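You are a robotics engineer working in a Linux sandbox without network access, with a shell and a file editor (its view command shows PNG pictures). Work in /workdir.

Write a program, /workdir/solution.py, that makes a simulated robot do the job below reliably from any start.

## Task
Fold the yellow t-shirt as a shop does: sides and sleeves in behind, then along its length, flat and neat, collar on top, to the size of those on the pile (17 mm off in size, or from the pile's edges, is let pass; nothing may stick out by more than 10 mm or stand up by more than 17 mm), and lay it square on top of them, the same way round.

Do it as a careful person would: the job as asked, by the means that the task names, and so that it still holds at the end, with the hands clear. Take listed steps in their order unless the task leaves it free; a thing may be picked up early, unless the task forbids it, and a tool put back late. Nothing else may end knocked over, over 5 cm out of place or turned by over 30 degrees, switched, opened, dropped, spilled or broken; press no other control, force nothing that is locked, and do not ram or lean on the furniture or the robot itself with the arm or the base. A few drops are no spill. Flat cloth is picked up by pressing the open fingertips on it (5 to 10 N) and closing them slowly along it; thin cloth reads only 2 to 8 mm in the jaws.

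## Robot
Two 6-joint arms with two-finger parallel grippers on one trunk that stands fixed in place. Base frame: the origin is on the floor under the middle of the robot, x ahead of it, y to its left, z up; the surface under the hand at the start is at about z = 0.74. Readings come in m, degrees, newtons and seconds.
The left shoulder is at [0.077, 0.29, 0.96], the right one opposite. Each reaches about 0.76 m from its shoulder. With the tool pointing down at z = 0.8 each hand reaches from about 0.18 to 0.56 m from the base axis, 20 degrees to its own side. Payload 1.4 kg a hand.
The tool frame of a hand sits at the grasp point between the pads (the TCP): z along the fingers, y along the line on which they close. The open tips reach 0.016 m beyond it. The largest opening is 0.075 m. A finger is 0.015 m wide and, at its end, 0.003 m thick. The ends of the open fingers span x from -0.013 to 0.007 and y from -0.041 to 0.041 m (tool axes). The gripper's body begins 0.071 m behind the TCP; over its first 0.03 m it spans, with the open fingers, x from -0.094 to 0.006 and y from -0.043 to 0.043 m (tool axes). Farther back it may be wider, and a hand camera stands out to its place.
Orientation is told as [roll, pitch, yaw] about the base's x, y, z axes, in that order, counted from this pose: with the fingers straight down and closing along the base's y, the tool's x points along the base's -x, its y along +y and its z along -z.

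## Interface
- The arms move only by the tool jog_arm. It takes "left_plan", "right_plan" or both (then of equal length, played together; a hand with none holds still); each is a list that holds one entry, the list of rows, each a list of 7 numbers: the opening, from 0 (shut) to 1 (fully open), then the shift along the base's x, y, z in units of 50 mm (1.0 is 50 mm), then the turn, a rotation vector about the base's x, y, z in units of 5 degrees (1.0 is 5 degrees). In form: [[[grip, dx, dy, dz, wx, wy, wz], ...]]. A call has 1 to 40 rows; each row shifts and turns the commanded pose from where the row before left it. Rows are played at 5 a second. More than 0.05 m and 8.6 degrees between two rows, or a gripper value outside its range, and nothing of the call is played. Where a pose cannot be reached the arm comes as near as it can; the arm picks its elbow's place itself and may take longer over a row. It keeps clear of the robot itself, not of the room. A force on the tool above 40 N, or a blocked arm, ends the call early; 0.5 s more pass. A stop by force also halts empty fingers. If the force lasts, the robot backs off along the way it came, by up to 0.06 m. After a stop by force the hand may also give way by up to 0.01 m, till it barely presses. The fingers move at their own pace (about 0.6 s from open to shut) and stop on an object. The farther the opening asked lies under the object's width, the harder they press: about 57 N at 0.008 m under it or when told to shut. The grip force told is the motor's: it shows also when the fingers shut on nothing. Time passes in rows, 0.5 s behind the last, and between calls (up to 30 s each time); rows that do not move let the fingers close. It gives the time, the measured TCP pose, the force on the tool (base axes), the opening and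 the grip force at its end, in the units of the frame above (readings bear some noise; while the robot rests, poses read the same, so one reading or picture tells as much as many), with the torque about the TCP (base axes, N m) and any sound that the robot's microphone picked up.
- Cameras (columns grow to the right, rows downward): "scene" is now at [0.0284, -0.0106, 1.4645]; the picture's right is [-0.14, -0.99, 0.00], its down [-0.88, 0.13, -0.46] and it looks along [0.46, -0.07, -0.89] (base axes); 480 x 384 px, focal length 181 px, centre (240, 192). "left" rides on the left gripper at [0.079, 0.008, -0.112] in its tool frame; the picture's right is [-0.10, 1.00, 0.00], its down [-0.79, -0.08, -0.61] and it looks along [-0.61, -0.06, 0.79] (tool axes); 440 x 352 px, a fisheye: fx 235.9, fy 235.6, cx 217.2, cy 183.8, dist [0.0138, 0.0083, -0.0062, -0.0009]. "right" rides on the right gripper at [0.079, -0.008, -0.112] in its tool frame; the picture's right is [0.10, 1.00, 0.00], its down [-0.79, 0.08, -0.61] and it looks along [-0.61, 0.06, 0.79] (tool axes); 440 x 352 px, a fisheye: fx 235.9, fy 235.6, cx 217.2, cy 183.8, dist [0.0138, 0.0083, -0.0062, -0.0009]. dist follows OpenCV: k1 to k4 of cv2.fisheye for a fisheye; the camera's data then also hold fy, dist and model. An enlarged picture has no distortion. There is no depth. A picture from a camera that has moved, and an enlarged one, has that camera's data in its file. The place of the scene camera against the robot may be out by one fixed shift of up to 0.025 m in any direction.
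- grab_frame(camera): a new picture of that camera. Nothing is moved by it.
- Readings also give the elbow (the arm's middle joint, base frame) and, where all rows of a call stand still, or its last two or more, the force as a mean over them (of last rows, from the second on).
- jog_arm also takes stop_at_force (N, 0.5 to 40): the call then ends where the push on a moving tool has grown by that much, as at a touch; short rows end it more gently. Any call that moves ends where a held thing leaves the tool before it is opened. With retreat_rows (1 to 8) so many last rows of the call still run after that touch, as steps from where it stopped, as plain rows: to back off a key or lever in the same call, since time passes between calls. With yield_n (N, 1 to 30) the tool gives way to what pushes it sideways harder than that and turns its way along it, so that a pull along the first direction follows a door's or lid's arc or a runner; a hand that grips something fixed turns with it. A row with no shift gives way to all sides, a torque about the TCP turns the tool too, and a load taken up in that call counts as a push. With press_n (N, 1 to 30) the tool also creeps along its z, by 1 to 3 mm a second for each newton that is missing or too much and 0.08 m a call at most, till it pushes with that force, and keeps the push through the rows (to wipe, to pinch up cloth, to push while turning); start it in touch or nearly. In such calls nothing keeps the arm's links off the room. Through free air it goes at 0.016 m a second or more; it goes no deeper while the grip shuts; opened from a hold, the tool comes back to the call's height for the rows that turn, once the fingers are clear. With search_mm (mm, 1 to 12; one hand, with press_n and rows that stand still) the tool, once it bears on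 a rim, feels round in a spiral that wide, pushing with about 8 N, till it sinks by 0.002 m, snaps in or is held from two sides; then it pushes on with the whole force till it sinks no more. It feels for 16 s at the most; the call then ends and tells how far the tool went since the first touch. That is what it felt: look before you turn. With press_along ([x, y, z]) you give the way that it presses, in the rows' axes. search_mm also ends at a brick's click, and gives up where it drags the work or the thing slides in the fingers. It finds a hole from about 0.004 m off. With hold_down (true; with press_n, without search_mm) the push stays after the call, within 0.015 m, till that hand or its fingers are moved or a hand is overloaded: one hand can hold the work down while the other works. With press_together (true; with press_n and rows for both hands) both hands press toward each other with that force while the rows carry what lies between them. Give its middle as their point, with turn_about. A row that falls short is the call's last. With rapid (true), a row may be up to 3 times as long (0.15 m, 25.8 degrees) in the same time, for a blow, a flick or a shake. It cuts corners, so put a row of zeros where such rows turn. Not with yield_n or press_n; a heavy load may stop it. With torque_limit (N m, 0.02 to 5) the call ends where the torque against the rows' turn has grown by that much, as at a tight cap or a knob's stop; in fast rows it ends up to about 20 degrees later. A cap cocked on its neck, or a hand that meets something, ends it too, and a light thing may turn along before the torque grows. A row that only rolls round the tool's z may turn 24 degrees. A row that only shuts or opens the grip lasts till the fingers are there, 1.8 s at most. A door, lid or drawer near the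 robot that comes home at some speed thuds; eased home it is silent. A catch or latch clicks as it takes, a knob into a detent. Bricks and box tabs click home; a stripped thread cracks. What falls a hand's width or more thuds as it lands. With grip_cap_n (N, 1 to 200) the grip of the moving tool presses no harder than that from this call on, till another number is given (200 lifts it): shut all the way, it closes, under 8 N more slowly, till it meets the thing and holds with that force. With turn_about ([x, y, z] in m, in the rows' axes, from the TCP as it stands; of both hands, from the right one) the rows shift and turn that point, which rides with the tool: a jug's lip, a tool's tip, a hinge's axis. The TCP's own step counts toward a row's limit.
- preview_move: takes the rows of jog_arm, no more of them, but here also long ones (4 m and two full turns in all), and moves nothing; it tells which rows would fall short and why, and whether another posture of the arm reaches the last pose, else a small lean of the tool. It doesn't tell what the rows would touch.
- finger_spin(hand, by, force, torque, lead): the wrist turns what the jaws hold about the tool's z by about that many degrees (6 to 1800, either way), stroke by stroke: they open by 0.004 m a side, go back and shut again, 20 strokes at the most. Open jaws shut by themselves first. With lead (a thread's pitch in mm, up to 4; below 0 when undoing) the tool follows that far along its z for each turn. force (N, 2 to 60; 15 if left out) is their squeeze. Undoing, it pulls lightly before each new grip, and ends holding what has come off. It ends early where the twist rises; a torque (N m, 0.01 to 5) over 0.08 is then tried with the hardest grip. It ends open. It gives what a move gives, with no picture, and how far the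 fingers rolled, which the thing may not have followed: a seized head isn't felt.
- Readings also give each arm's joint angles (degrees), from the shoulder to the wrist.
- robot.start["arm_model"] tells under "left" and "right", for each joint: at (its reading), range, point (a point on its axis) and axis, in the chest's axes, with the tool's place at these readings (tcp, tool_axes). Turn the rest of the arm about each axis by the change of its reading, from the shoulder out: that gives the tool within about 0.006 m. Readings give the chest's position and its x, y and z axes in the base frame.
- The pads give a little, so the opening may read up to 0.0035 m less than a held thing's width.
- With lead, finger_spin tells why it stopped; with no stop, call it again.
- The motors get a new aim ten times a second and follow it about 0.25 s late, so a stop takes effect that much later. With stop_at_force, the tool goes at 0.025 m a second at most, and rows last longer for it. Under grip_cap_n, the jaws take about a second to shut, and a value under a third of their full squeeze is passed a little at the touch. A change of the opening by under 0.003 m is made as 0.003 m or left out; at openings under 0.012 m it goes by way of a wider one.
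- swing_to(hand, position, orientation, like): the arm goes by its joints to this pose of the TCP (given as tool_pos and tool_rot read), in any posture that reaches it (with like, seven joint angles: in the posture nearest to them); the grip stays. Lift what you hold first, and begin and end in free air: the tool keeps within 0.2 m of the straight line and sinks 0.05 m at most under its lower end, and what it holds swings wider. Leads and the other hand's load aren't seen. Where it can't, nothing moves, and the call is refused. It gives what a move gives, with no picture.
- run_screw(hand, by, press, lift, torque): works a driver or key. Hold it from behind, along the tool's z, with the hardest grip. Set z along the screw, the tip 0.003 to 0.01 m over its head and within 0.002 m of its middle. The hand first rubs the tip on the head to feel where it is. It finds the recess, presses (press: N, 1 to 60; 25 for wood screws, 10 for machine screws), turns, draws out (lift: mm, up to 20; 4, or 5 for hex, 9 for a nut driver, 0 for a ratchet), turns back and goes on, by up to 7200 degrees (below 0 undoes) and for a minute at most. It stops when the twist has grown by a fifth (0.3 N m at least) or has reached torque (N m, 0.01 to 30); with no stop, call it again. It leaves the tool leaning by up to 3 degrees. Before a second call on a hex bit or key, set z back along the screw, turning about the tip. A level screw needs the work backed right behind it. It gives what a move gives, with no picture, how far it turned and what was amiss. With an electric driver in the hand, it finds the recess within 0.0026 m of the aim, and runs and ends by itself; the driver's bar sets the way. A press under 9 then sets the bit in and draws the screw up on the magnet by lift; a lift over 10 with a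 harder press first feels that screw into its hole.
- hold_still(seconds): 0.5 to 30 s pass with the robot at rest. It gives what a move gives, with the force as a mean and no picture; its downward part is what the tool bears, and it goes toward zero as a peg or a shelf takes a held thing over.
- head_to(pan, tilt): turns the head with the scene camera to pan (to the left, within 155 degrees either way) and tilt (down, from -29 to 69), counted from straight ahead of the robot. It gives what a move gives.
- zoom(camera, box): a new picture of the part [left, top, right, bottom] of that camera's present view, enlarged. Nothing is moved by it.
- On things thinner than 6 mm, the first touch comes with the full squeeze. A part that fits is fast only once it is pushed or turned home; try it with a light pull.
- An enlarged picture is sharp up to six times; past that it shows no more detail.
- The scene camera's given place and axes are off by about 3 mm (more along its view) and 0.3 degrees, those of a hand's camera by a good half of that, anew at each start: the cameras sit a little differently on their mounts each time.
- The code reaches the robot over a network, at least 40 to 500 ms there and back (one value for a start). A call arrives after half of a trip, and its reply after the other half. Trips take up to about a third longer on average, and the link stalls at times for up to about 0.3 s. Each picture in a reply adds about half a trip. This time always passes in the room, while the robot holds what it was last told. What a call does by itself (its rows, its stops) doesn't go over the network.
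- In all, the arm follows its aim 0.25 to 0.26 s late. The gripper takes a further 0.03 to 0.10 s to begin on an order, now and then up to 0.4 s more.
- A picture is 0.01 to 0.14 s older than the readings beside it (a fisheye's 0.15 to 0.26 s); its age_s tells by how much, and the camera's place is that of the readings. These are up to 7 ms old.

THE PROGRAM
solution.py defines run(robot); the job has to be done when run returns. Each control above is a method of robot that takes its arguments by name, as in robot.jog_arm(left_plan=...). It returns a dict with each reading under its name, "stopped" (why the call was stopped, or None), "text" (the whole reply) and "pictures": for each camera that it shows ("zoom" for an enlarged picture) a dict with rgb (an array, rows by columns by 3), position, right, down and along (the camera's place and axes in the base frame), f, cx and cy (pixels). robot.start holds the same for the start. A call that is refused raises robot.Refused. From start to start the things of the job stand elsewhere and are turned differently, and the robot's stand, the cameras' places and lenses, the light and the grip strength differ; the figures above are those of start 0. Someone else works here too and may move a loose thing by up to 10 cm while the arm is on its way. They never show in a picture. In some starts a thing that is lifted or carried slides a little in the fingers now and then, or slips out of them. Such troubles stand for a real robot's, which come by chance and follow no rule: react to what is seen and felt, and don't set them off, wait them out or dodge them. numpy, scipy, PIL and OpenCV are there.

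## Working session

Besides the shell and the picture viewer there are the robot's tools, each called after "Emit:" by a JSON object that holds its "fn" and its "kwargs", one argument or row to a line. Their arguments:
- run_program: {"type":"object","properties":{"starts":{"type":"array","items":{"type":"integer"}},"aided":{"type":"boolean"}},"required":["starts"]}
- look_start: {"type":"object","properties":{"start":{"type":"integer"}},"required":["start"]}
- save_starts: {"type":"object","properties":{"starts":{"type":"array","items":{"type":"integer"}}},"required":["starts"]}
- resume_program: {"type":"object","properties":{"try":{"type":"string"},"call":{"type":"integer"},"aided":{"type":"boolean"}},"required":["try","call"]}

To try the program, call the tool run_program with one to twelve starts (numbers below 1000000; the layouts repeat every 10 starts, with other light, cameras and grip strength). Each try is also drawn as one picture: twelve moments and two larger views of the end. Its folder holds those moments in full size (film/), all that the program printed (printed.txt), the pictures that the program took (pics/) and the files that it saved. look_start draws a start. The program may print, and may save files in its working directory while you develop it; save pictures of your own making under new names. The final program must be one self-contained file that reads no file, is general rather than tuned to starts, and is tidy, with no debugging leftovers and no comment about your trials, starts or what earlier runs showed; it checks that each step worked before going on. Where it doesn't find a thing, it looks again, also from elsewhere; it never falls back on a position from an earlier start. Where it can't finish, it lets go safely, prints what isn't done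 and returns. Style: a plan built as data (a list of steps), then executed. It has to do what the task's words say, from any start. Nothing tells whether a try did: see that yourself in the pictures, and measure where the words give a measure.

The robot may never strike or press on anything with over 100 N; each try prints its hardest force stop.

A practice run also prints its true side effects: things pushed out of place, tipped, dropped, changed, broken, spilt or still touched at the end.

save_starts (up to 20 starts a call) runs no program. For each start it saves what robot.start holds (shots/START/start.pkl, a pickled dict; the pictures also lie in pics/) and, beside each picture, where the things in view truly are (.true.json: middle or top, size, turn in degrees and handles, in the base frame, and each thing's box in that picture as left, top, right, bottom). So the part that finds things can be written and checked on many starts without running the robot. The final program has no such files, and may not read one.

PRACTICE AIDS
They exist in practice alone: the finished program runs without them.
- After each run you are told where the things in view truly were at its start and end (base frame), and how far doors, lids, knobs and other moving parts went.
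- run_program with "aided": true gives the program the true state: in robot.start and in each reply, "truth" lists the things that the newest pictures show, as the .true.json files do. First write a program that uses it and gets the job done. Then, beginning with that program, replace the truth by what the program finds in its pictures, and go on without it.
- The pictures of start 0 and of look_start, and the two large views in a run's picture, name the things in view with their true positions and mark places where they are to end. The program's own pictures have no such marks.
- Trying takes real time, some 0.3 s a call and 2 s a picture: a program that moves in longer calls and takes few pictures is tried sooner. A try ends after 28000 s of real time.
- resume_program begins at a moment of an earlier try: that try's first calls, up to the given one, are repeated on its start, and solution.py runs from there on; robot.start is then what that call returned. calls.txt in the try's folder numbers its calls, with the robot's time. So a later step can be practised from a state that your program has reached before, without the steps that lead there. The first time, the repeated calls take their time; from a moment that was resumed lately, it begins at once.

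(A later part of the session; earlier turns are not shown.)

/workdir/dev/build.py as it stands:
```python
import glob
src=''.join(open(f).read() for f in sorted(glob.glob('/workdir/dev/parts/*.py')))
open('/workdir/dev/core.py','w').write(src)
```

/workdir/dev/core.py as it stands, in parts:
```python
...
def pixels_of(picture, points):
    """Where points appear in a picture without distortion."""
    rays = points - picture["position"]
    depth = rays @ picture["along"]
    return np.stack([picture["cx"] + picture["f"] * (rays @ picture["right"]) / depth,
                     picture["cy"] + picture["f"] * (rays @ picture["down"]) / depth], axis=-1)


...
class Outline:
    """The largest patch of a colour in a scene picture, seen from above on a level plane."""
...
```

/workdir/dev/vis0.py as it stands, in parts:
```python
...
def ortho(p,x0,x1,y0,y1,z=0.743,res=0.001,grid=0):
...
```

```bash
cd /workdir; cat dev/parts/e_body.py
```

```text
class Body:
    """The robot's moves and looks."""
    VIEWS = (0, 58), (-20, 58), (20, 58), (0, 45)
    TABLE_TOP = (0.12, -0.68), (0.95, 0.62)

    def __init__(self, robot):
        self.robot, self.readings = robot, robot.start
        self.arms = {name: Arm(name, robot.start) for name in HANDS}
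        self.calibration = Calibration(self.arms)
        self.camera_rise = 0.0
        self.view = None

    def pose(self, hand):
        return self.arms[hand].pose

    def tip(self, hand):
        return self.arms[hand].tip(self.readings)

    def holds(self, hand):
        """Whether there is cloth in a hand's shut jaws."""
        if self.readings[hand + "_grasp_force"] < 25:
            self.readings = self.robot.hold_still(seconds=0.5)
        return self.readings[hand + "_opening"] > 0.0008

    def place(self, x, y):
        """A place given from the robot's origin."""
        return self.calibration.origin + [x, y]

    def move(self, waypoints, step=0.045, **options):
        """Lead the hands through their waypoints together; each leg takes one row or more."""
        paths = {hand: [] for hand in waypoints}
        for leg in zip(*waypoints.values()):
            ends = dict(zip(waypoints, leg))
            starts = {hand: path[-1] if path else self.pose(hand) for hand, path in paths.items()}
            changes = [np.subtract(ends[hand], starts[hand]) for hand in ends]
            count = int(max(max(np.linalg.norm(c[:3]) / step, np.linalg.norm(c[3:6]) / 7.5) for c in changes)) + 1
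            for hand, path in paths.items():
                path += between(starts[hand], ends[hand], count)
        plans = {hand: [] for hand in waypoints}
        for poses in zip(*paths.values()):
            rows = {hand: self.arms[hand].row(pose) for hand, pose in zip(paths, poses)}
            parts = int(max(max(np.linalg.norm(r[1:4]) / 0.98, np.linalg.norm(r[4:]) / 1.7) for r in rows.values())) + 1
            for hand, row in rows.items():
                plans[hand] += [[float(row[0]), *map(float, row[1:] / parts)]] * parts
        for first in range(0, max(map(len, plans.values())), 40):
            self.readings = self.robot.jog_arm(
                **{hand + "_plan": [plan[first:first + 40]] for hand, plan in plans.items()}, **options)
            stop = self.readings["stopped"] or "out of reach" in self.readings["text"] and "out of reach"
            if stop:
                for hand in waypoints:
                    self.arms[hand].restart(self.readings)
                raise Trouble(f"a move ended early ({stop})")

    def park(self):
        """Take both hands up and out to the sides, where they hide nothing."""
        waypoints = {}
        for hand, sign in HANDS.items():
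            now, rest = self.pose(hand), Pose(0.2, 0.52 * sign, 0.92)
            if np.linalg.norm(now.xy - rest.xy) > 0.01:
                waypoints[hand] = [now.but(z=max(now.z, 0.86), push=0), rest]
        if waypoints:
            self.move(waypoints)

    def hover(self, poses, outline, height=0.03):
        """Bring the hands over their poses and sight the outline from there."""
        self.move({hand: [pose.but(z=0.88, push=0), pose.but(push=0).moved(up=height)] for hand, pose in poses.items()})
        for hand in poses:
            picture = self.robot.grab_frame(camera=hand)["pictures"][hand]
            if not self.calibration.sight(self.arms[hand], self.readings, picture, outline):
                raise Trouble(f"the {hand} hand does not find the shirt where it was seen")

    def scene(self, reply, name):
        picture = reply["pictures"][name]
        return {**picture, "position": np.add(picture["position"], [0, 0, self.camera_rise])}

    def survey(self, colour, level):
        """An enlarged scene picture of the largest patch of a colour, and that patch's outline."""
        self.park()
        for view in self.VIEWS:
            if view != self.view:
                self.robot.head_to(pan=view[0], tilt=view[1])
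                self.view = view
            wide = self.robot.grab_frame(camera="scene")
            rough = Outline(self.scene(wide, "scene"), colour, *self.TABLE_TOP, level, 0.004)
            if rough.area < 0.015:
                continue
            low, high = rough.points.min(0), rough.points.max(0)
            corners = [[x, y, level] for x in (low[0], high[0]) for y in (low[1], high[1])]
            pixels = pixels_of(self.scene(wide, "scene"), np.array(corners))
            box = np.r_[pixels.min(0) - 8, pixels.max(0) + 8].clip(0, [480, 384] * 2)
            picture = self.scene(self.robot.zoom(camera="scene", box=box.tolist()), "zoom")
            return picture, Outline(picture, colour, low - 0.06, high + 0.06, level, 0.001)
        raise Trouble(f"the {colour.__name__} shirt is nowhere to be seen")
```

```bash
cd /workdir; cat dev/parts/f_job.py; cat dev/devrun.py; cat solution.py
```

```text
# ---------------------------------------------------------------------------------------------
# The job

PILE_TOP = TABLE + 0.045
BOARD_HALF, BOARD_GYRATION = 0.11, 0.09
K = dict(lag=7, hem_u=0.022, gap=dict(left=0.05, right=0.045), hem_inset=0.036, sleeve=(0.352, 0.176), sleeve_turn=0, side_roll=(0, 0), side_allow=(0.008, 0.02),
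         side_z=0.014, side_arc=0.8, phi=45, phi_end=25, end_inset=0.03, end_side=0.028, end_roll=30, end_z=0.024,
         end_x=0.34, end_pitch=32, end_dip=5, end_arc=0.75, end_allow=0.012,
         lay_at=(0.435, -0.25), lay_heading=5, lay_inset=0.036, lay_side=0.027, lay_pitch=dict(left=32, right=-13), lay_bite=0.015, lay_z=0.025, lay_roll=50, lay_drag=0.0)


class Grip(NamedTuple):
    """A pinch: the inner finger stays near its spot while the outer one closes in from a heading."""
    spot: np.ndarray
    outwards: float
    yaw: float
    pitch: float = 0.0
    dip: float = 0.0        # how far the jaws tilt, so that the outer finger stands lower
    gap: float = 0.045
    push: float = 6.0

    @property
    def roll_sign(self):
        """The sign of a roll that leans the wrist away from the outer finger."""
        return np.sign(wrapped(self.outwards - self.yaw))

    def pose(self, gap, z):
        xy = self.spot + unit(self.outwards) * max(gap / 2, 0.002)
        return Pose(*xy, z, self.yaw, self.pitch, -self.roll_sign * self.dip, gap, self.push)

    def firmer(self):
        return self._replace(spot=self.spot - 0.004 * unit(self.outwards), gap=self.gap + 0.008, push=self.push + 2, dip=self.dip + 1.5)


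class Job:
    def __init__(self, robot):
        self.body = Body(robot)
        self.shirt = self.pile = None

    # Looking

    def look_at_shirt(self, level=None):
        level = level or TABLE + (0.003, 0.006, 0.009, 0.018)[len(self.shirt.creases)]
        _, outline = self.body.survey(yellow, level)
        self.shirt, _ = self.shirt.placed(outline, 60).fitted(outline)
        return self.shirt

    def look_at_pile(self):
        _, outline = self.body.survey(green, PILE_TOP)
        guess = Shirt(np.zeros(2), 0.0, {"left": (0.095, 0.095), "right": (0.095, 0.095), "end": (MIDDLE, MIDDLE)})
        self.pile, _ = guess.placed(outline, 80).fitted(outline)
        return self.pile

    def find_things(self):
        """Find the flat shirt, whose pattern also gives the camera's true height, and the pile."""
        picture, outline = self.body.survey(yellow, TABLE + 0.003)
        self.shirt, rise = Shirt(np.zeros(2), 0.0).placed(outline, 180).fitted(outline, picture["position"])
        self.body.camera_rise += rise
        self.look_at_shirt()
        self.look_at_pile()

    # Handling cloth

    def pinch(self, grips, outline, z=TABLE + 0.002):
        """Pinch up the cloth; a hand that misses tries again. Returns the poses in which the hands hold it."""
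        body = self.body
        body.hover({hand: grip.pose(grip.gap, z) for hand, grip in grips.items()}, outline,
                   0.03 + 0.002 * max(max(grip.pitch, 0) for grip in grips.values()))
        empty = grips
        for _ in range(3):
            waypoints = {}
            for hand, grip in empty.items():
                opened, shut = grip.pose(grip.gap, z), grip.pose(0, z)
                touching = opened.but(push=0)
                waypoints[hand] = [touching.moved(up=0.03), touching.moved(up=0.012), touching, opened.but(push=grip.push / 2), opened,
                                   *between(opened, shut, 6), shut, shut]
            body.move(waypoints)
            empty = {hand: grip.firmer() for hand, grip in empty.items() if not body.holds(hand)}
            if not empty:
                return {hand: Pose(*body.tip(hand)[:2], z + 0.002, *body.pose(hand)[3:6]) for hand in grips}
            body.move({hand: [body.pose(hand).but(push=0).moved(up=0.025), grip.pose(grip.gap, z + 0.025).but(push=0)]
                       for hand, grip in empty.items()})
        raise Trouble(f"the {' and '.join(empty)} hand caught no cloth")

    def let_go(self, away):
        """Open the jaws a little and draw the fingers out along the cloth."""
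        waypoints = {}
        for hand, heading in away.items():
            pose = self.body.pose(hand).but(gap=0.018)
            waypoints[hand] = [pose, pose, pose, pose.moved(0.015 * unit(heading), 0.003),
                               pose.moved(0.03 * unit(heading), 0.015), pose.moved(0.035 * unit(heading), 0.06)]
        self.body.move(waypoints)

    # Steps

    def slide(self, centre, heading, holds, via=None, push=3.0, stretch=0.0, lag=7):
        """Slide and turn the shirt under two shut hands. A hold is (u, v, first yaw, last yaw)."""
        body, start = self.body, self.shirt
        twist = heading - start.axis
        lag = lag * np.clip(twist / 30, -1, 1)
        middle = start.at(MIDDLE, start.across(MIDDLE))
        goal = body.place(*centre)
        stops = [[*middle, 0], [*goal, twist + lag], [*goal, twist]]
        if via:
            stops.insert(1, [*body.place(*via), 0.45 * twist])
        states = [np.array(stops[0])]
        for a, b in zip(np.array(stops), np.array(stops[1:])):
            count = 1 + int(max(np.linalg.norm((b - a)[:2]) / 0.025, abs(b - a)[2] / 6.5))
            states += list(np.linspace(a, b, count + 1)[1:])
        paths = {}
        for hand, (u, v, first, last, pitch) in holds.items():
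            arm = start.at(u, v + start.across(u)) - middle
            paths[hand] = [Pose(*(state[:2] + turn("z", np.radians(state[2]))[:2, :2] @ arm * (1 + stretch * min(k, 2) / 2)),
                                TABLE + 0.003, first + (last - first) * k / (len(states) - 1), pitch, push=push)
                           for k, state in enumerate(states)]
        body.hover({hand: path[0] for hand, path in paths.items()}, start.outline)
        waypoints = {}
        for hand, path in paths.items():
            first, last = path[0].but(push=0), path[-1].but(push=0)
            waypoints[hand] = [first.moved(up=0.012), first, *path, path[-1], last, last.moved(up=0.02), last.moved(up=0.06)]
        body.move(waypoints)
        self.shirt = replace(start, heading=start.heading + twist, centre=start.centre + goal - middle)
        self.look_at_shirt()

    def fold_side(self, side):
        """Fold a side with its sleeve over onto the back; the right hand takes the hem, the left the sleeve."""
        shirt, sign = self.shirt, HANDS[side]
        outwards = shirt.heading + 90 * sign
        spots = {"right": (K["hem_u"], BODY_HALF - K["hem_inset"]), "left": K["sleeve"]}
        turned = {"right": 0, "left": -sign * K["sleeve_turn"]}
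        places = {hand: shirt.at(u, sign * v) for hand, (u, v) in spots.items()}
        places["right"] = shirt.outline.inset(places["right"], shirt.heading + 180, K["hem_u"])
        places["right"] = shirt.outline.inset(places["right"], outwards, K["hem_inset"])
        grips = {hand: Grip(place, outwards + turned[hand], shirt.heading - 90 - 90 * HANDS[hand] + turned[hand], gap=K["gap"][hand])
                 for hand, place in places.items()}
        held = self.pinch(grips, shirt.outline)
        waypoints, lines = {}, {}
        for i, (hand, (u, v)) in enumerate(spots.items()):
            width = self.pile.width + 0.008 - 0.006 * (1 - u / SHOULDER)
            line = width / 2
            for other in shirt.creases:
                line += np.clip(width / 2 - shirt.half_width(other, u), -0.008, 0.008)
            travel = 2 * (v - line) - K["side_allow"][i]
            end = held[hand].moved(-travel * unit(outwards)).but(
                z=TABLE + K["side_z"] + 0.004 * i * (1 + len(shirt.creases)), roll=grips[hand].roll_sign * K["side_roll"][i],
                yaw=held[hand].yaw - 2 * turned[hand])
            waypoints[hand], lines[hand] = arc(held[hand], end, K["side_arc"] * travel / 2, 12), line
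        self.lines = lines
        self.body.move(waypoints)
        self.let_go({hand: outwards + 180 - turned[hand] for hand in grips})
        self.shirt = replace(shirt, creases={**shirt.creases, side: (lines["right"], lines["left"])})
        self.look_at_shirt()

    def fold_length(self):
        """Fold the hem, which lies away from the robot, over to the shoulders."""
        shirt = self.shirt
        outwards = shirt.axis - 180
        inset = K["end_inset"]
        grips = {}
        for hand, side in ("left", "right"), ("right", "left"):
            sign = HANDS[hand]
            spot = shirt.at(inset, HANDS[side] * (shirt.half_width(side, inset) - K["end_side"]))
            spot = shirt.outline.inset(shirt.outline.inset(spot, outwards, inset), outwards + 90 * sign, K["end_side"])
            heading = outwards + sign * K["phi"]
            grips[hand] = Grip(spot, heading, heading - 90 * sign, K["end_pitch"], K["end_dip"])
        held = self.pinch(grips, shirt.outline, TABLE + 0.004)
        crease = COLLAR - self.pile.length - 0.003
        travel = 2 * (crease - inset) - 0.008 - K["end_allow"]
        draw = max(0.01, self.body.place(K["end_x"], 0)[0] + travel - np.mean([pose.x for pose in held.values()]))
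        waypoints = {}
        for hand, sign in HANDS.items():
            drawn = held[hand].moved(draw * unit(outwards)).but(z=TABLE + 0.035, pitch=K['end_pitch'], roll=0)
            end = drawn.moved(-travel * unit(outwards)).but(
                z=TABLE + K["end_z"], yaw=drawn.yaw - sign * (K["phi"] + K["phi_end"]), pitch=K["end_pitch"], roll=grips[hand].roll_sign * K["end_roll"])
            waypoints[hand] = [held[hand].moved(up=0.008), *between(held[hand].moved(up=0.012), drawn, 6), drawn,
                               *arc(drawn, end, K["end_arc"] * travel / 2, 18)]
        self.body.move(waypoints)
        self.let_go({hand: outwards + 180 - sign * K["phi_end"] for hand, sign in HANDS.items()})
        self.shirt = replace(shirt, creases={**shirt.creases, "end": (crease, crease)})
        self.look_at_shirt()

    def push_board(self, start, goal):
        """Push the board by a long edge with the open right hand, along an arc from one (middle, heading) to another."""
        (first, heading), (last, final) = start, goal
        twist, chord = final - heading, last - first
        drift = unit(heading_of(chord) - heading - twist / 2)
        side = np.sign(drift[1])
        across = -side * (BOARD_HALF + 0.008) + 0.004
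        bend = BOARD_GYRATION ** 2 * np.radians(twist) / np.linalg.norm(chord)
        along = np.clip((bend + across * drift[0]) / drift[1], -0.08, 0.08) + 0.004

        def fingers(part, clear=0.0):
            swing = np.radians(twist) / 2
            way = part * np.sinc(part * swing / np.pi) / np.sinc(swing / np.pi)
            middle = first + way * turn("z", (part - 1) * swing)[:2, :2] @ chord
            now = heading + part * twist
            xy = middle + along * unit(now) + (across - side * clear) * unit(now + 90)
            return self.body.arms["right"].level(Pose(*xy, TABLE + 0.003, now - 90, 7 - 17 * side, gap=FULL_GAP), 28)

        self.body.hover({"right": fingers(0, 0.02)}, self.pile.outline if side > 0 else self.shirt.outline, 0.1)
        path = [fingers(part) for part in np.linspace(0, 1, 3 + int(np.linalg.norm(chord) / 0.012))]
        self.body.move({"right": [fingers(0, 0.02).moved(up=0.02), fingers(0, 0.02), fingers(0, 0.01), *path, path[-1],
                                  fingers(1, 0.02), fingers(1, 0.025).moved(up=0.1)]})

    def fetch_pile(self):
        """Push the board to where both hands reach the pile."""
        pile = self.look_at_pile()
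        self.home = pile.middle, pile.axis
        goal, heading = self.body.place(*K["lay_at"]), K["lay_heading"]
        square = 90 + (pile.axis + heading) / 2
        way = unit(np.clip(heading_of(goal - pile.middle), square - 22, square + 22))
        self.push_board(self.home, (pile.middle + way * (goal - pile.middle)[1] / way[1], heading))
        self.look_at_pile()

    def return_pile(self):
        self.push_board((self.pile.middle, self.pile.axis), self.home)
        self.body.park()

    def lay_on_pile(self):
        """Lift the packet by its fold, which lies away from the robot, and lay it over on the pile, collar first."""
        body, shirt, pile = self.body, self.shirt, self.pile
        outwards, length = shirt.axis - 180, shirt.length
        grips = {}
        for hand, side in ("left", "right"), ("right", "left"):
            u = shirt.end(HANDS[side] * 0.07) + K["lay_inset"]
            spot = shirt.outline.inset(shirt.at(u, shirt.across(u) + HANDS[side] * (shirt.width / 2 - K["lay_side"])), outwards, K["lay_inset"])
            grips[hand] = Grip(spot, outwards, outwards - 90, K["lay_pitch"][hand], 5, 0.05)
        held = self.pinch(grips, shirt.outline, TABLE + 0.005)
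        waypoints = {}
        for hand, pose in held.items():
            across = (pose.xy - shirt.middle) @ unit(outwards + 90) + 0.0015 * HANDS[hand]
            end = pile.middle + across * unit(pile.axis + 90) - (length / 2 - K["lay_bite"]) * unit(pile.axis)
            last = Pose(*end, PILE_TOP + K["lay_z"], pile.axis - 90, pose.pitch, K["lay_roll"])
            first = last.moved((length + K["lay_drag"]) * unit(pile.axis), length - 0.02)
            hung = pose.moved(-0.12 * unit(outwards)).but(z=first.z + 0.015, roll=45)
            waypoints[hand] = [pose.moved(up=0.01), *between(pose.moved(up=0.02), hung, 12), hung,
                               *between(hung, first.moved(up=0.015), 14), first, first, *between(first, last, 14)]
        body.move(waypoints)
        self.let_go({hand: pile.axis + 180 for hand in HANDS})
        self.shirt = replace(shirt, heading=pile.axis, centre=pile.centre)
        self.look_at_shirt(PILE_TOP + 0.022)


class Step(NamedTuple):
    what: str
    action: Callable
    settings: dict = {}


PLAN = [
    Step("find the shirt and the pile", Job.find_things),
    Step("turn the shirt across the table", Job.slide,
         dict(centre=(0.47, 0.07), heading=90, via=(0.465, 0.12), holds={"left": (0.3, 0.11, -55, 35, 0), "right": (0.09, -0.1, -30, 60, 0)})),
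    Step("fold the near side in", Job.fold_side, dict(side="left")),
    Step("draw the shirt nearer", Job.slide,
         dict(centre=(0.335, 0.06), heading=90, holds={"left": (0.415, 0.03, -90, -90, 0), "right": (0.04, 0.06, 90, 90, 0)})),
    Step("fold the far side in", Job.fold_side, dict(side="right")),
    Step("turn the collar towards the robot", Job.slide,
         dict(centre=(0.42, 0.0), heading=180, via=(0.39, 0.05), stretch=0.015, holds={"left": (0.41, 0, -115, -80, 20), "right": (0.04, 0, 0, 70, 0)})),
    Step("fold the hem up to the shoulders", Job.fold_length),
    Step("push the pile within reach of both hands", Job.fetch_pile),
    Step("lay the shirt on the pile", Job.lay_on_pile),
    Step("push the pile back", Job.return_pile),
]
import os,re,time,pickle,shutil,copy,traceback,numpy as np,cv2
import core
from core import *
np.set_printoptions(precision=1,suppress=True,linewidth=200)
LOG=None
def log(*a):
    global LOG
    if LOG is None: LOG=open('log.txt','w')
    print(*a,file=LOG,flush=True)
def number(): return int(re.search(r'start(\d+)',os.getcwd()).group(1))
def mm(x): return np.round(np.array(x,float)*1000,1)
class Proxy:
    def __init__(s,r,n=0): s.r=r;s.start=r.start;s.Refused=r.Refused;s.n=n;s.tag='';s.t0=time.time();s.job=None;s.truth=None;s.k=0
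    def __getattr__(s,name):
        def call(**k):
            import sys
            s.n+=1;r=getattr(s.r,name)(**k)
            for t in r.get('truth') or []:
                if 'yellow' in t['name']: s.truth=t
            if name=='jog_arm':
                f=sys._getframe(2).f_code.co_name
                for h in HANDS:
                    if h+'_plan' in k and (f!='park' or r['stopped']):
                        a=s.job.body.arms[h]
                        log(f"  {s.n:3d} {f[:10]:10s} t={r['time_s']:.0f} w={time.time()-s.t0:.0f} {h[0]} p={np.round(np.array(a.pose[:3])*1000).astype(int)} o={np.round(a.pose[3:6]).astype(int)} err={mm(a.tip(r)-a.pose[:3])} F={np.array(r[h+'_ft_force'])} op={r[h+'_opening']*1000:.1f} gf={r[h+'_grasp_force']:.0f}"+(f" STOP={r['stopped']}" if r['stopped'] else ''))
                ex=[l for l in r['text'].split('\n') if l and not re.match(r'(time_s|left_|right_|chest|head|left joints|right joints)',l)]
                if ex: log('     ',ex)
            for c,p in (r.get('pictures') or {}).items():
                if c!='scene':
                    nm=f'{s.tag}_{s.n:03d}_{c}'
                    cv2.imwrite(nm+'.png',p['rgb'][...,::-1])
                    if c=='zoom': p={**p,'position':np.add(p['position'],[0,0,s.job.body.camera_rise])}
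                    pickle.dump((p,r.get('truth'),{k:v for k,v in s.job.body.readings.items() if k not in('pictures','text')}),open(nm+'.pkl','wb'))
            return r
        return call
def describe(s):
    d=s.distance(s.outline.points)
    return f"c={mm(s.centre)} h={s.heading:.1f} ax={s.axis:.1f} "+' '.join(f'{k}={mm(v)}' for k,v in s.creases.items())+f" W={s.width*1000:.0f} L={s.length*1000:.0f} res={np.abs(d).mean()*1000:.1f} out={d.max()*1000:.1f} in={d.min()*1000:.1f}"
def instrument(job,px):
    for name in('look_at_shirt','look_at_pile'):
        def f(*a,old=getattr(job,name),name=name,**k):
            s=old(*a,**k);log(f'  {px.n:3d} {name[8:]}',describe(s),*(['top',px.truth['top_z']] if px.truth else []));return s
        setattr(job,name,f)
    cal=job.body.calibration
    def sight(arm,*a,old=cal.sight,**k):
        ok=old(arm,*a,**k);u=np.r_[[1000]*3,[57.3]*3]
        log(f'  {px.n:3d} sight',arm.name[0],ok,np.round(getattr(cal,'fit',0),2),*(('innov',(cal.last[1]-cal.last[0])*u,'sd',cal.last[2]*u) if ok else ()));return ok
    cal.sight=sight
def save(job,px,i):
    b=job.body
    st=dict(job={k:v for k,v in job.__dict__.items() if k!='body' and not callable(v)},body={k:v for k,v in b.__dict__.items() if k not in('robot','calibration','readings') and not callable(v)},
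            cal={k:v for k,v in b.calibration.__dict__.items() if not callable(v)},n=px.n)
    pickle.dump(st,open(f'state_{i}.pkl','wb'));log(f'== state {i} saved at call {px.n}')
def begin(robot,state=None):
    shutil.copy('/workdir/dev/core.py','core_used.py')
    px=Proxy(robot);job=Job(px);px.job=job
    if state:
        st=pickle.load(open(state,'rb'))
        job.__dict__.update(st['job']);job.body.__dict__.update(st['body']);job.body.calibration.__dict__.update(st['cal']);px.n=st['n']
    instrument(job,px)
    return job,px
def steps(job,px,first,last):
    for i,st in list(enumerate(core.PLAN))[first:last]:
        px.tag=f's{i}';log('##',i,st.what)
        try: st.action(job,**st.settings)
        except Trouble as e:
            log('TROUBLE',e);print('TROUBLE',i,e)
            try: px.zoom(camera='scene',box=[120,80,400,304])
            except Exception: pass
            return False
        save(job,px,i)
    return True
def closeups(job,px,names=('let_go',)):
    for name in names:
        def f(*a,old=getattr(job,name),name=name,**k):
            t=px.tag;px.tag=t+name[0]
            for h in HANDS: px.grab_frame(camera=h)
            px.zoom(camera='scene',box=[130,90,390,298])
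            px.tag=t;return old(*a,**k)
        setattr(job,name,f)
def ticket():
    import fcntl
    with open('/workdir/dev/ticket','a+') as f:
        fcntl.flock(f,fcntl.LOCK_EX);f.seek(0);n=f.read().split().count(str(number()));f.write(f'{number()}\n')
    return n
def filmed(job,px,fn,cuts,box=[150,70,410,278],hands=HANDS):
    body=job.body;old=body.move
    def move(w,*a,**k):
        import sys
        n=len(list(w.values())[0])
        if sys._getframe(1).f_code.co_name!=fn or n<=max(cuts): return old(w,*a,**k)
        for i,j in zip([0]+cuts,cuts+[n]):
            old({h:p[i:j] for h,p in w.items()},*a,**k)
            t=px.tag;px.tag=t+'f'
            for h in hands: px.grab_frame(camera=h)
            px.zoom(camera='scene',box=box);px.tag=t
    body.move=move
import sys; sys.path.insert(0,'/workdir/dev')
from devrun import *
def run(robot):
    K.update(lay_bite=.025)
    job,px=begin(robot,'/workdir/runs/020_start100/state_7.pkl');filmed(job,px,'lay_on_pile',[1,8,14,30,35,39])
    steps(job,px,8,9)
    log(px.truth)
```

```bash
cd /workdir; ls runs/021_start100; cat runs/021_start100/log.txt | cut -c1-220; cat dev/fitview.py dev/mont.py dev/dry.py
```

```text
calls.txt
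core_used.py
film
film.png
log.txt
pics
printed.txt
s8_073_left.pkl
s8_073_left.png
s8_074_right.pkl
s8_074_right.png
s8_109_zoom.pkl
s8_109_zoom.png
s8f_079_left.pkl
s8f_079_left.png
s8f_080_right.pkl
s8f_080_right.png
s8f_081_zoom.pkl
s8f_081_zoom.png
s8f_083_left.pkl
s8f_083_left.png
s8f_084_right.pkl
s8f_084_right.png
s8f_085_zoom.pkl
s8f_085_zoom.png
s8f_087_left.pkl
s8f_087_left.png
s8f_088_right.pkl
s8f_088_right.png
s8f_089_zoom.pkl
s8f_089_zoom.png
s8f_091_left.pkl
s8f_091_left.png
s8f_092_right.pkl
s8f_092_right.png
s8f_093_zoom.pkl
s8f_093_zoom.png
s8f_095_left.pkl
s8f_095_left.png
s8f_096_right.pkl
s8f_096_right.png
s8f_097_zoom.pkl
s8f_097_zoom.png
s8f_099_left.pkl
s8f_099_left.png
s8f_100_right.pkl
s8f_100_right.png
s8f_101_zoom.pkl
s8f_101_zoom.png
s8f_103_left.pkl
s8f_103_left.png
s8f_104_right.pkl
s8f_104_right.png
s8f_105_zoom.pkl
s8f_105_zoom.png
solution.py
state_8.pkl
## 8 lay the shirt on the pile
   72 move       t=122 w=4 l p=[510  70 839] o=[-95  32  -5] err=[-0.1 -1.7 -4.9] F=[-5.7  2.   1.5] op=50.0 gf=0
   72 move       t=122 w=4 r p=[499 -78 839] o=[-95 -13  -5] err=[ 0.5 -0.9  1.2] F=[ 2.  -0.3  3.3] op=50.2 gf=0
   73 sight l True [0.9 7. ] innov [ 7.1  2.3  1.2 -0.1 -0.2 -0.1] sd [1.4 2.4 2.1 0.7 0.5 0.6]
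   74 sight r True [0.9 7.3] innov [ 4.4 -0.4  4.8  1.3  0.7 -0.3] sd [1.5 1.8 2.2 0.7 0.6 0.6]
   75 move       t=126 w=47 l p=[487  72 745] o=[-95  32  -5] err=[12.2 -8.5 11.8] F=[ 6.3 -0.7  7.3] op=7.6 gf=16
   75 move       t=126 w=47 r p=[476 -76 745] o=[-95 -13  -5] err=[15.3 -1.9  6.2] F=[ 6.3 -0.7  6.6] op=6.8 gf=13
   78 move       t=129 w=82 l p=[499  64 757] o=[-95  32  -5] err=[ 0.5 -5.4  5.1] F=[0.5 0.5 1.4] op=7.4 gf=14
   78 move       t=129 w=82 r p=[491 -78 757] o=[-95 -13  -5] err=[ 0.7 -1.5  0.3] F=[-7.8 -2.5  1.3] op=6.8 gf=12
   82 move       t=132 w=108 l p=[429  70 923] o=[-95  32  24] err=[-2.3 -1.5 -3.2] F=[ 5.8 -2.7 -0.4] op=7.2 gf=14
   82 move       t=132 w=108 r p=[421 -72 923] o=[-95 -13  24] err=[-0.1 -1.1 -0.9] F=[ 6.3  1.7 -0.3] op=6.7 gf=12
   86 move       t=134 w=130 l p=[ 380   74 1035] o=[-95  32  45] err=[-1.4 -1.4  0.1] F=[ 2.1 -0.9  0.7] op=7.2 gf=13
   86 move       t=134 w=130 r p=[ 371  -68 1035] o=[-95 -13  45] err=[-1.9 -0.4 -1.9] F=[4.7 5.1 3.3] op=6.7 gf=12
   90 move       t=138 w=163 l p=[ 568 -170 1020] o=[-84  32  50] err=[-1.7 -0.1 -3.5] F=[-5.9  8.1 -2.1] op=7.0 gf=13
   90 move       t=138 w=163 r p=[ 584 -315 1020] o=[-84 -13  50] err=[-2.  -1.1 -3.9] F=[1.  1.4 2.3] op=6.7 gf=12
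   94 move       t=140 w=182 l p=[ 487 -180  945] o=[-84  32  50] err=[-0.4 -0.5 -4.6] F=[ 6.7 -9.6  0.4] op=7.0 gf=13
   94 move       t=140 w=182 r p=[ 503 -324  945] o=[-84 -13  50] err=[-0.4 -1.1 -1.7] F=[ 8.3 -4.2  0.5] op=6.7 gf=12
   98 move       t=142 w=200 l p=[ 421 -187  885] o=[-84  32  50] err=[-0.8 -1.9 -2.4] F=[ 2.9 -5.7 -1.1] op=7.0 gf=13
   98 move       t=142 w=200 r p=[ 438 -331  885] o=[-84 -13  50] err=[-0.3 -0.4 -0.3] F=[ 6.  -2.6 -1.6] op=6.7 gf=11
  102 move       t=144 w=224 l p=[ 340 -196  810] o=[-84  32  50] err=[ 1.7 -1.8  2.7] F=[ 0.9 -0.8  3. ] op=7.2 gf=14
  102 move       t=144 w=224 r p=[ 356 -340  810] o=[-84 -13  50] err=[ 0.6  0.1 -0. ] F=[ 1.4 -0.2  5. ] op=6.7 gf=12
  106 move       t=152 w=285 l p=[ 305 -200  870] o=[-84  32  50] err=[ 0.2  0.3 -4.9] F=[ 1.5 -3.9 -4. ] op=18.2 gf=0
  106 move       t=152 w=285 r p=[ 322 -344  870] o=[-84 -13  50] err=[-0.1  0.2  0.3] F=[ 0.4  1.2 -5.9] op=17.7 gf=0
  107 move       t=156 w=291 l p=[200 520 920] o=[0 0 0] err=[ 0.4 -2.9 -3.6] F=[-4.5 -5.9 -2.4] op=0.0 gf=44
  107 move       t=156 w=291 r p=[ 200 -520  920] o=[0 0 0] err=[-0.9  0.1  0.1] F=[ 4.8 -5.9  1.7] op=0.0 gf=44
  109 shirt c=[ 316.9 -249.9] h=8.4 ax=7.2 left=[ 78.2 113.8] right=[ 81.3 135.5] end=[205.7 199.9] W=228 L=249 res=3.1 out=8.5 in=-25.3 top 0.822
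# fitview.py run_dir:state ... : ortho of the last outline with the fitted model
import sys,glob,pickle;sys.path.insert(0,'/workdir/dev')
from core import *
o=dict(c=3,s=1.0,w=.6,h=.6,k=0,m=1);ims=[]
for a in sys.argv[1:]:
    if a[1]=='=': o[a[0]]=float(a[2:]);continue
    for f in sorted(glob.glob(a)):
        st=pickle.load(open(f,'rb'));S=st['job']['pile' if o['k'] else 'shirt'];O=S.outline
        c=(O.points.min(0)+O.points.max(0))/2;r=.001/o['s']
        X,Y=np.meshgrid(np.arange(c[0]+o['h']/2,c[0]-o['h']/2,-r),np.arange(c[1]+o['w']/2,c[1]-o['w']/2,-r),indexing='ij')
        im=cv2.remap(O.rgb,((X-O.low[0])/O.cell).astype('f4'),((Y-O.low[1])/O.cell).astype('f4'),cv2.INTER_CUBIC)[...,::-1].copy()
        if o['m']:
            d=S.distance(np.c_[X[::2,::2].ravel(),Y[::2,::2].ravel()]).reshape(X[::2,::2].shape)
            im[::2,::2][np.abs(d)<r]=(0,0,255)
        t=f.split('/');lab=t[-2].split('start')[-1]+' '+t[-1][:-4]
        cv2.putText(im,lab,(4,16),0,0.55,(0,0,0),3);cv2.putText(im,lab,(4,16),0,0.55,(255,255,255),1);ims.append(im)
cols=int(o['c']);h=max(i.shape[0] for i in ims);w=max(i.shape[1] for i in ims)
M=np.zeros((-(-len(ims)//cols)*h,cols*w,3),np.uint8)
for k,im in enumerate(ims): M[k//cols*h:k//cols*h+im.shape[0],k%cols*w:k%cols*w+im.shape[1]]=im
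cv2.imwrite('/workdir/dev/m.png',M);print(M.shape)
import sys,glob,cv2,numpy as np,os
args=sys.argv[1:]
cols=3;sc=1.0
fs=[]
for a in args:
    if a.startswith('c='): cols=int(a[2:])
    elif a.startswith('s='): sc=float(a[2:])
    else: fs+=sorted(glob.glob(a))
ims=[]
for f in fs:
    im=cv2.imread(f)
    im=cv2.resize(im,None,fx=sc,fy=sc,interpolation=cv2.INTER_AREA if sc<1 else cv2.INTER_CUBIC)
    t=f.split('/');lab=(t[-2].split('start')[-1]+' ' if len(t)>1 else '')+t[-1][:-4]
    cv2.putText(im,lab,(4,14),0,0.5,(0,0,0),3);cv2.putText(im,lab,(4,14),0,0.5,(255,255,255),1)
    ims.append(im)
h=max(i.shape[0] for i in ims);w=max(i.shape[1] for i in ims)
rows=-(-len(ims)//cols)
M=np.zeros((rows*h,cols*w,3),np.uint8)
for k,im in enumerate(ims):
    M[k//cols*h:k//cols*h+im.shape[0],k%cols*w:k%cols*w+im.shape[1]]=im
cv2.imwrite('/workdir/dev/m.png',M)
print(len(ims),M.shape)
# dry run: fake robot, reports reach / clearance margins of every move
import sys;sys.path.insert(0,'/workdir/dev')
import build,core,pickle
from core import *
def box(x,y,z,n=4): return np.array([[a,b,c] for a in np.linspace(*x,n) for b in np.linspace(*y,n) for c in np.linspace(*z,n)])
HANDPTS=np.vstack([box((-.006,.094),(-.043,.043),(.087,.12)),box((-.1,-.065),(-.022,.022),(.108,.148),3),box((.014,.074),(-.03,.03),(.12,.2),3),box((-.007,.013),(-.01,.01),(.0,.08),2)])
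def body_points(arm,q):
    tip,R,_=arm.forward(q);P=HANDPTS@R.T+tip
    a=turn('z',q[0]);b=a@turn('y',q[1]);c=b@turn('y',q[2]);d=c@turn('y',q[3])
    p2=arm.shoulder+.02*a[:,0]+UPPER_ARM*b[:,2];p3=p2+c@FOREARM;p4=p3-WRIST*d[:,2]
    L=np.vstack([np.linspace(arm.shoulder,p2,6),np.linspace(p2,p3,7),np.linspace(p3,p4,3)])
    return P,L
def margins(arms,qs):
    from scipy.spatial.distance import cdist
    B={h:body_points(arms[h],qs[h]) for h in qs};m={}
    for h,(P,L) in B.items():
        q=np.degrees(qs[h])
        m[h[0]+'plate']=min(np.maximum(P[:,0]-.17,P[:,2]-.85).min(),np.maximum(L[-1,0]-.21,L[-1,2]-.89))*1000
        m[h[0]+'table']=(P[:-8,2].min()-.74)*1000
        m[h[0]+'J6']=118-abs(q[5]);m[h[0]+'J5']=90-abs(q[4]);m[h[0]+'J4']=min(178+q[3],5-q[3])
    (P,L),(Q,M)=B['left'],B['right']
    m['hands']=min(cdist(P,Q).min(),cdist(P,M).min()-.04,cdist(L,Q).min()-.04,cdist(L,M).min()-.115)*1000
    return m
class FakeOutline:
    def inset(s,p,*a): return p
class Fake:
    def __init__(s,start): s.start=start;s.t=0
    def jog_arm(s,**k):
        n=len([v for kk,v in k.items() if 'plan' in kk][0][0]);s.t+=n*.2+.7
        A=s.job.body.arms;r={'stopped':None,'text':''}
        for h,a in A.items():
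            tip,R,_=a.forward(a.q);r[h+'_tool_pos']=tip+R@TIP_TO_TCP;r[h+'_tool_rot']=Rotation.from_matrix(R).as_euler('xyz',degrees=True);r[h+'_opening']=.003;r[h+'_grasp_force']=50
        return r
    def head_to(s,**k): pass
    def grab_frame(s,camera): return {'pictures':{camera:None}}
def make(start):
    st=pickle.load(open(f'/workdir/shots/{start}/start.pkl','rb'))
    import json,glob
    T={t['name']:t for t in json.load(open(glob.glob(f'/workdir/shots/{start+10*(start==4)}/pics/*scene*.true.json')[0]))['things']}
    f=Fake(st);job=Job(f);f.job=job
    y=T['yellow t-shirt'];C=np.array(y['own_corners'])[:,:2];o=(C[0]+C[1])/2;u=np.array(y['neck'][:2])-o;u/=np.linalg.norm(u)
    job.shirt=Shirt(o+u*MIDDLE,heading_of(u))
    g=T['folded green t-shirt'];h=g['yaw']+90
    job.pile=Shirt(np.array(g['centre'][:2])-unit(h)*(COLLAR-.1145-MIDDLE),h,{'left':(.0945,.0945),'right':(.0945,.0945),'end':(.223,.223)})
    job.body.calibration.sight=lambda *a:True
    job.shirt.outline=FakeOutline()
    job.look_at_shirt=lambda *a:(job.body.park(),job.shirt)[1]
    job.look_at_pile=lambda:(job.body.park(),job.pile)[1]
    job.pile.outline=FakeOutline()
    def push(a,b,old=job.push_board):
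        old(a,b);job.pile=replace(job.pile,heading=b[1],centre=b[0]-unit(b[1])*(COLLAR-.1145-MIDDLE));print('   pile',start,b[0].round(3),b[1])
    job.push_board=push
    def let_go(a,old=job.let_go):
        job.at=np.mean([job.body.pose(h).xy for h in HANDS],0);old(a)
    job.let_go=let_go
    def after(st):
        if st.action is Job.fold_length: job.shirt.centre=job.at+[.2,0]
    job.fake_after=after
    rec={h:[] for h in HANDS}
    for h,a in job.body.arms.items():
        def row(p,a=a,h=h,old=a.row):
            r=old(p);rec[h].append((a.q.copy(),np.degrees(Rotation.from_matrix(a.forward(a.q)[1]@p.attitude.T).magnitude())));return r
        a.row=row
    old=job.body.move;job.worst={}
    def move(w,*a,**k):
        for h in rec: rec[h].clear()
        old(w,*a,**k);A=job.body.arms;M={}
        for i in range(max(map(len,rec.values()))):
            m=margins(A,{h:rec[h][i][0] if rec[h] else A[h].q for h in rec})
            for h in rec: m[h[0]+'lean']=-rec[h][i][1] if rec[h] else 0
            for kk,v in m.items():
                if v<M.get(kk,(1e9,))[0]: M[kk]=(v,i)
        for kk,v in M.items(): job.worst[kk]=min(job.worst.get(kk,1e9),v[0])
        if job.verbose: print(f'     {sys._getframe(1).f_code.co_name:12s} n={i+1:3d}',' '.join(f'{kk}={v[0]:.0f}@{v[1]}' for kk,v in M.items() if v[0]<(-.5 if 'lean' in kk else 12 if 'J' in kk else 35)))
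    job.body.move=move
    return job,f
if __name__=='__main__':
    for a in sys.argv[2:]: exec(a)
    starts=eval(sys.argv[1]);W={}
    for start in starts:
        job,f=make(start);job.verbose=len(starts)==1
        job.body.park()
        for i,st in enumerate(PLAN[1:]):
            if job.verbose: print(st.what,f'{f.t:.0f}')
            job.worst={}
            st.action(job,**st.settings)
            if hasattr(job,'fake_after'): job.fake_after(st)
            for k,v in job.worst.items():
                if v<W.setdefault(st.what,{}).get(k,(1e9,))[0]: W[st.what][k]=(v,start)
    for w,M in W.items(): print(w,':',' '.join(f'{kk}={v[0]:.0f}#{v[1]}' for kk,v in M.items() if v[0]<(-.5 if 'lean' in kk else 12 if 'J' in kk else 35)))
    print('time',f.t)
```

```bash
cd /workdir; python dev/mont.py c=4 s=0.55 'runs/021_start100/s8f_0[89]*zoom.png' 'runs/021_start100/s8f_10*zoom.png' runs/021_start100/s8_109_zoom.png; cp dev/m.png dev/m1.png;  python dev/fitview.py c=2 s=1.6 w=.32 h=.32 runs/017_start100/state_6.pkl runs/021_start100/state_8.pkl
```

```text
8 (422, 1056, 3)Traceback (most recent call last):
  File "/workdir/dev/fitview.py", line 8, in <module>
    st=pickle.load(open(f,'rb'));S=st['job']['pile' if o['k'] else 'shirt'];O=S.outline
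EOFError: Ran out of input
```

View /workdir/dev/m1.png

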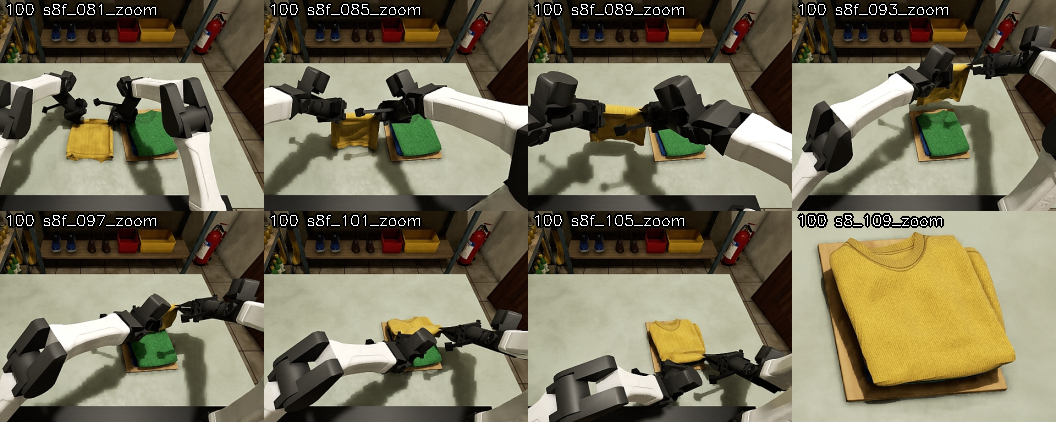

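View /workdir/dev/m.png

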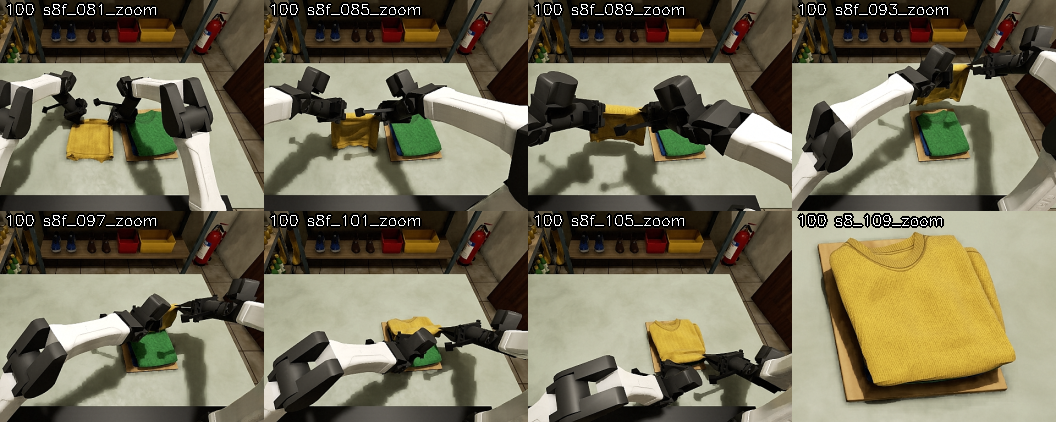

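```bash
cd /workdir; cat > dev/ortho.py <<'E'
# ortho.py zoom.pkl ... : ortho view at height z= with a 5 cm grid; c= s= w=
import sys,glob,pickle;sys.path.insert(0,'/workdir/dev')
from core import *
o=dict(c=3,s=1.5,w=.32,z=0,g=1);ims=[]
for a in sys.argv[1:]:
    if a[1]=='=': o[a[0]]=float(a[2:]);continue
    for f in sorted(glob.glob(a)):
        p,truth,_=pickle.load(open(f,'rb'))
        T=[t for t in truth or [] if 'yellow' in t['name']]
        z=o['z'] or (T[0]['top_z']-.008 if T else .76)
        O=Outline(p,yellow,(.1,-.7),(.9,.6),z,.002)
        c=(O.points.min(0)+O.points.max(0))/2;r=.001/o['s'];w=o['w']
        X,Y=np.meshgrid(np.arange(c[0]+w/2,c[0]-w/2,-r),np.arange(c[1]+w/2,c[1]-w/2,-r),indexing='ij')
        im=cv2.remap(p['rgb'],(pixels_of(p,np.dstack([X,Y,X*0+z]))-.5).astype('f4'),None,cv2.INTER_CUBIC)[...,::-1].copy()
        if o['g']:
            g=((X-c[0]+r/2)%.05<r)|((Y-c[1]+r/2)%.05<r);g&=(np.indices(X.shape).sum(0)%6<2);im[g]=(255,0,0)
        t=f.split('/');lab=t[-2].split('start')[-1]+' '+t[-1][:-9]
        cv2.putText(im,lab,(4,16),0,0.55,(0,0,0),3);cv2.putText(im,lab,(4,16),0,0.55,(255,255,255),1);ims.append(im)
cols=int(o['c']);h=max(i.shape[0] for i in ims);w=max(i.shape[1] for i in ims)
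M=np.zeros((-(-len(ims)//cols)*h,cols*w,3),np.uint8)
for k,im in enumerate(ims): M[k//cols*h:k//cols*h+im.shape[0],k%cols*w:k%cols*w+im.shape[1]]=im
cv2.imwrite('/workdir/dev/m.png',M);print(M.shape)
E
ls runs/017_start100/*zoom.pkl runs/020_start100/*zoom.pkl; python dev/ortho.py c=3 s=1.4 runs/017_start100/s6_063_zoom.pkl $(ls runs/020_start100/s8_*zoom.pkl | tail -1) runs/021_start100/s8_109_zoom.pkl
python - <<'E'
import pickle
for f in ['runs/017_start100/s6_063_zoom.pkl','runs/021_start100/s8_109_zoom.pkl']:
    p,t,_=pickle.load(open(f,'rb'))
    for x in t: print({k:v for k,v in x.items() if k!='box'})
E
```

```text
runs/017_start100/s5_051_zoom.pkl
runs/017_start100/s6_063_zoom.pkl
runs/017_start100/s6l_059_zoom.pkl
runs/020_start100/s7_065_zoom.pkl
runs/020_start100/s7_071_zoom.pkl
runs/020_start100/s8_086_zoom.pkl
runs/020_start100/s8l_082_zoom.pkl
runs/020_start100/s9_089_zoom.pkl
runs/020_start100/s9_092_zoom.pkl
(448, 1344, 3)
{'name': 'yellow t-shirt', 'centre': [0.423, 0.006, 0.752], 'corners': [[0.308, -0.086, 0.766], [0.516, -0.094, 0.752], [0.524, 0.096, 0.751], [0.318, 0.107, 0.755]], 'top_z': 0.774, 'own_corners': [[0.308, 0.067, 0.744], [0.305, -0.047, 0.744], [0.392, -0.031, 0.754], [0.384, 0.06, 0.752]], 'lies_open': 0.29, 'neck': [0.321, 0.014, 0.746]}
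{'name': 'folded green t-shirt', 'centre': [0.484, -0.418, 0.78], 'size': [0.189, 0.229, 0.021], 'yaw': -74.0, 'tilt': 0, 'foot_top_z': [0.77, 0.791]}
{'name': 'folded blue t-shirt', 'centre': [0.493, -0.406, 0.759], 'size': [0.189, 0.229, 0.021], 'yaw': -76.0, 'tilt': 0, 'foot_top_z': [0.747, 0.771]}
{'name': 'linen board', 'centre': [0.488, -0.412, 0.744], 'size': [0.22, 0.26, 0.009], 'yaw': -75.0, 'tilt': 0, 'foot_top_z': [0.74, 0.749]}
{'name': 'yellow t-shirt', 'centre': [0.431, -0.246, 0.802], 'corners': [[0.32, -0.171, 0.801], [0.346, -0.35, 0.813], [0.53, -0.35, 0.791], [0.517, -0.133, 0.806]], 'top_z': 0.822, 'own_corners': [[0.52, -0.161, 0.8], [0.536, -0.319, 0.795], [0.493, -0.281, 0.798], [0.471, -0.175, 0.808]], 'lies_open': 0.31, 'neck': [0.538, -0.216, 0.792]}
{'name': 'folded green t-shirt', 'centre': [0.445, -0.254, 0.78], 'size': [0.189, 0.229, 0.021], 'yaw': -80.0, 'tilt': 0, 'foot_top_z': [0.77, 0.791]}
{'name': 'folded blue t-shirt', 'centre': [0.458, -0.242, 0.759], 'size': [0.189, 0.229, 0.021], 'yaw': -84.0, 'tilt': 0, 'foot_top_z': [0.747, 0.771]}
{'name': 'linen board', 'centre': [0.455, -0.245, 0.744], 'size': [0.22, 0.26, 0.009], 'yaw': -86.0, 'tilt': 0, 'foot_top_z': [0.74, 0.749]}
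```

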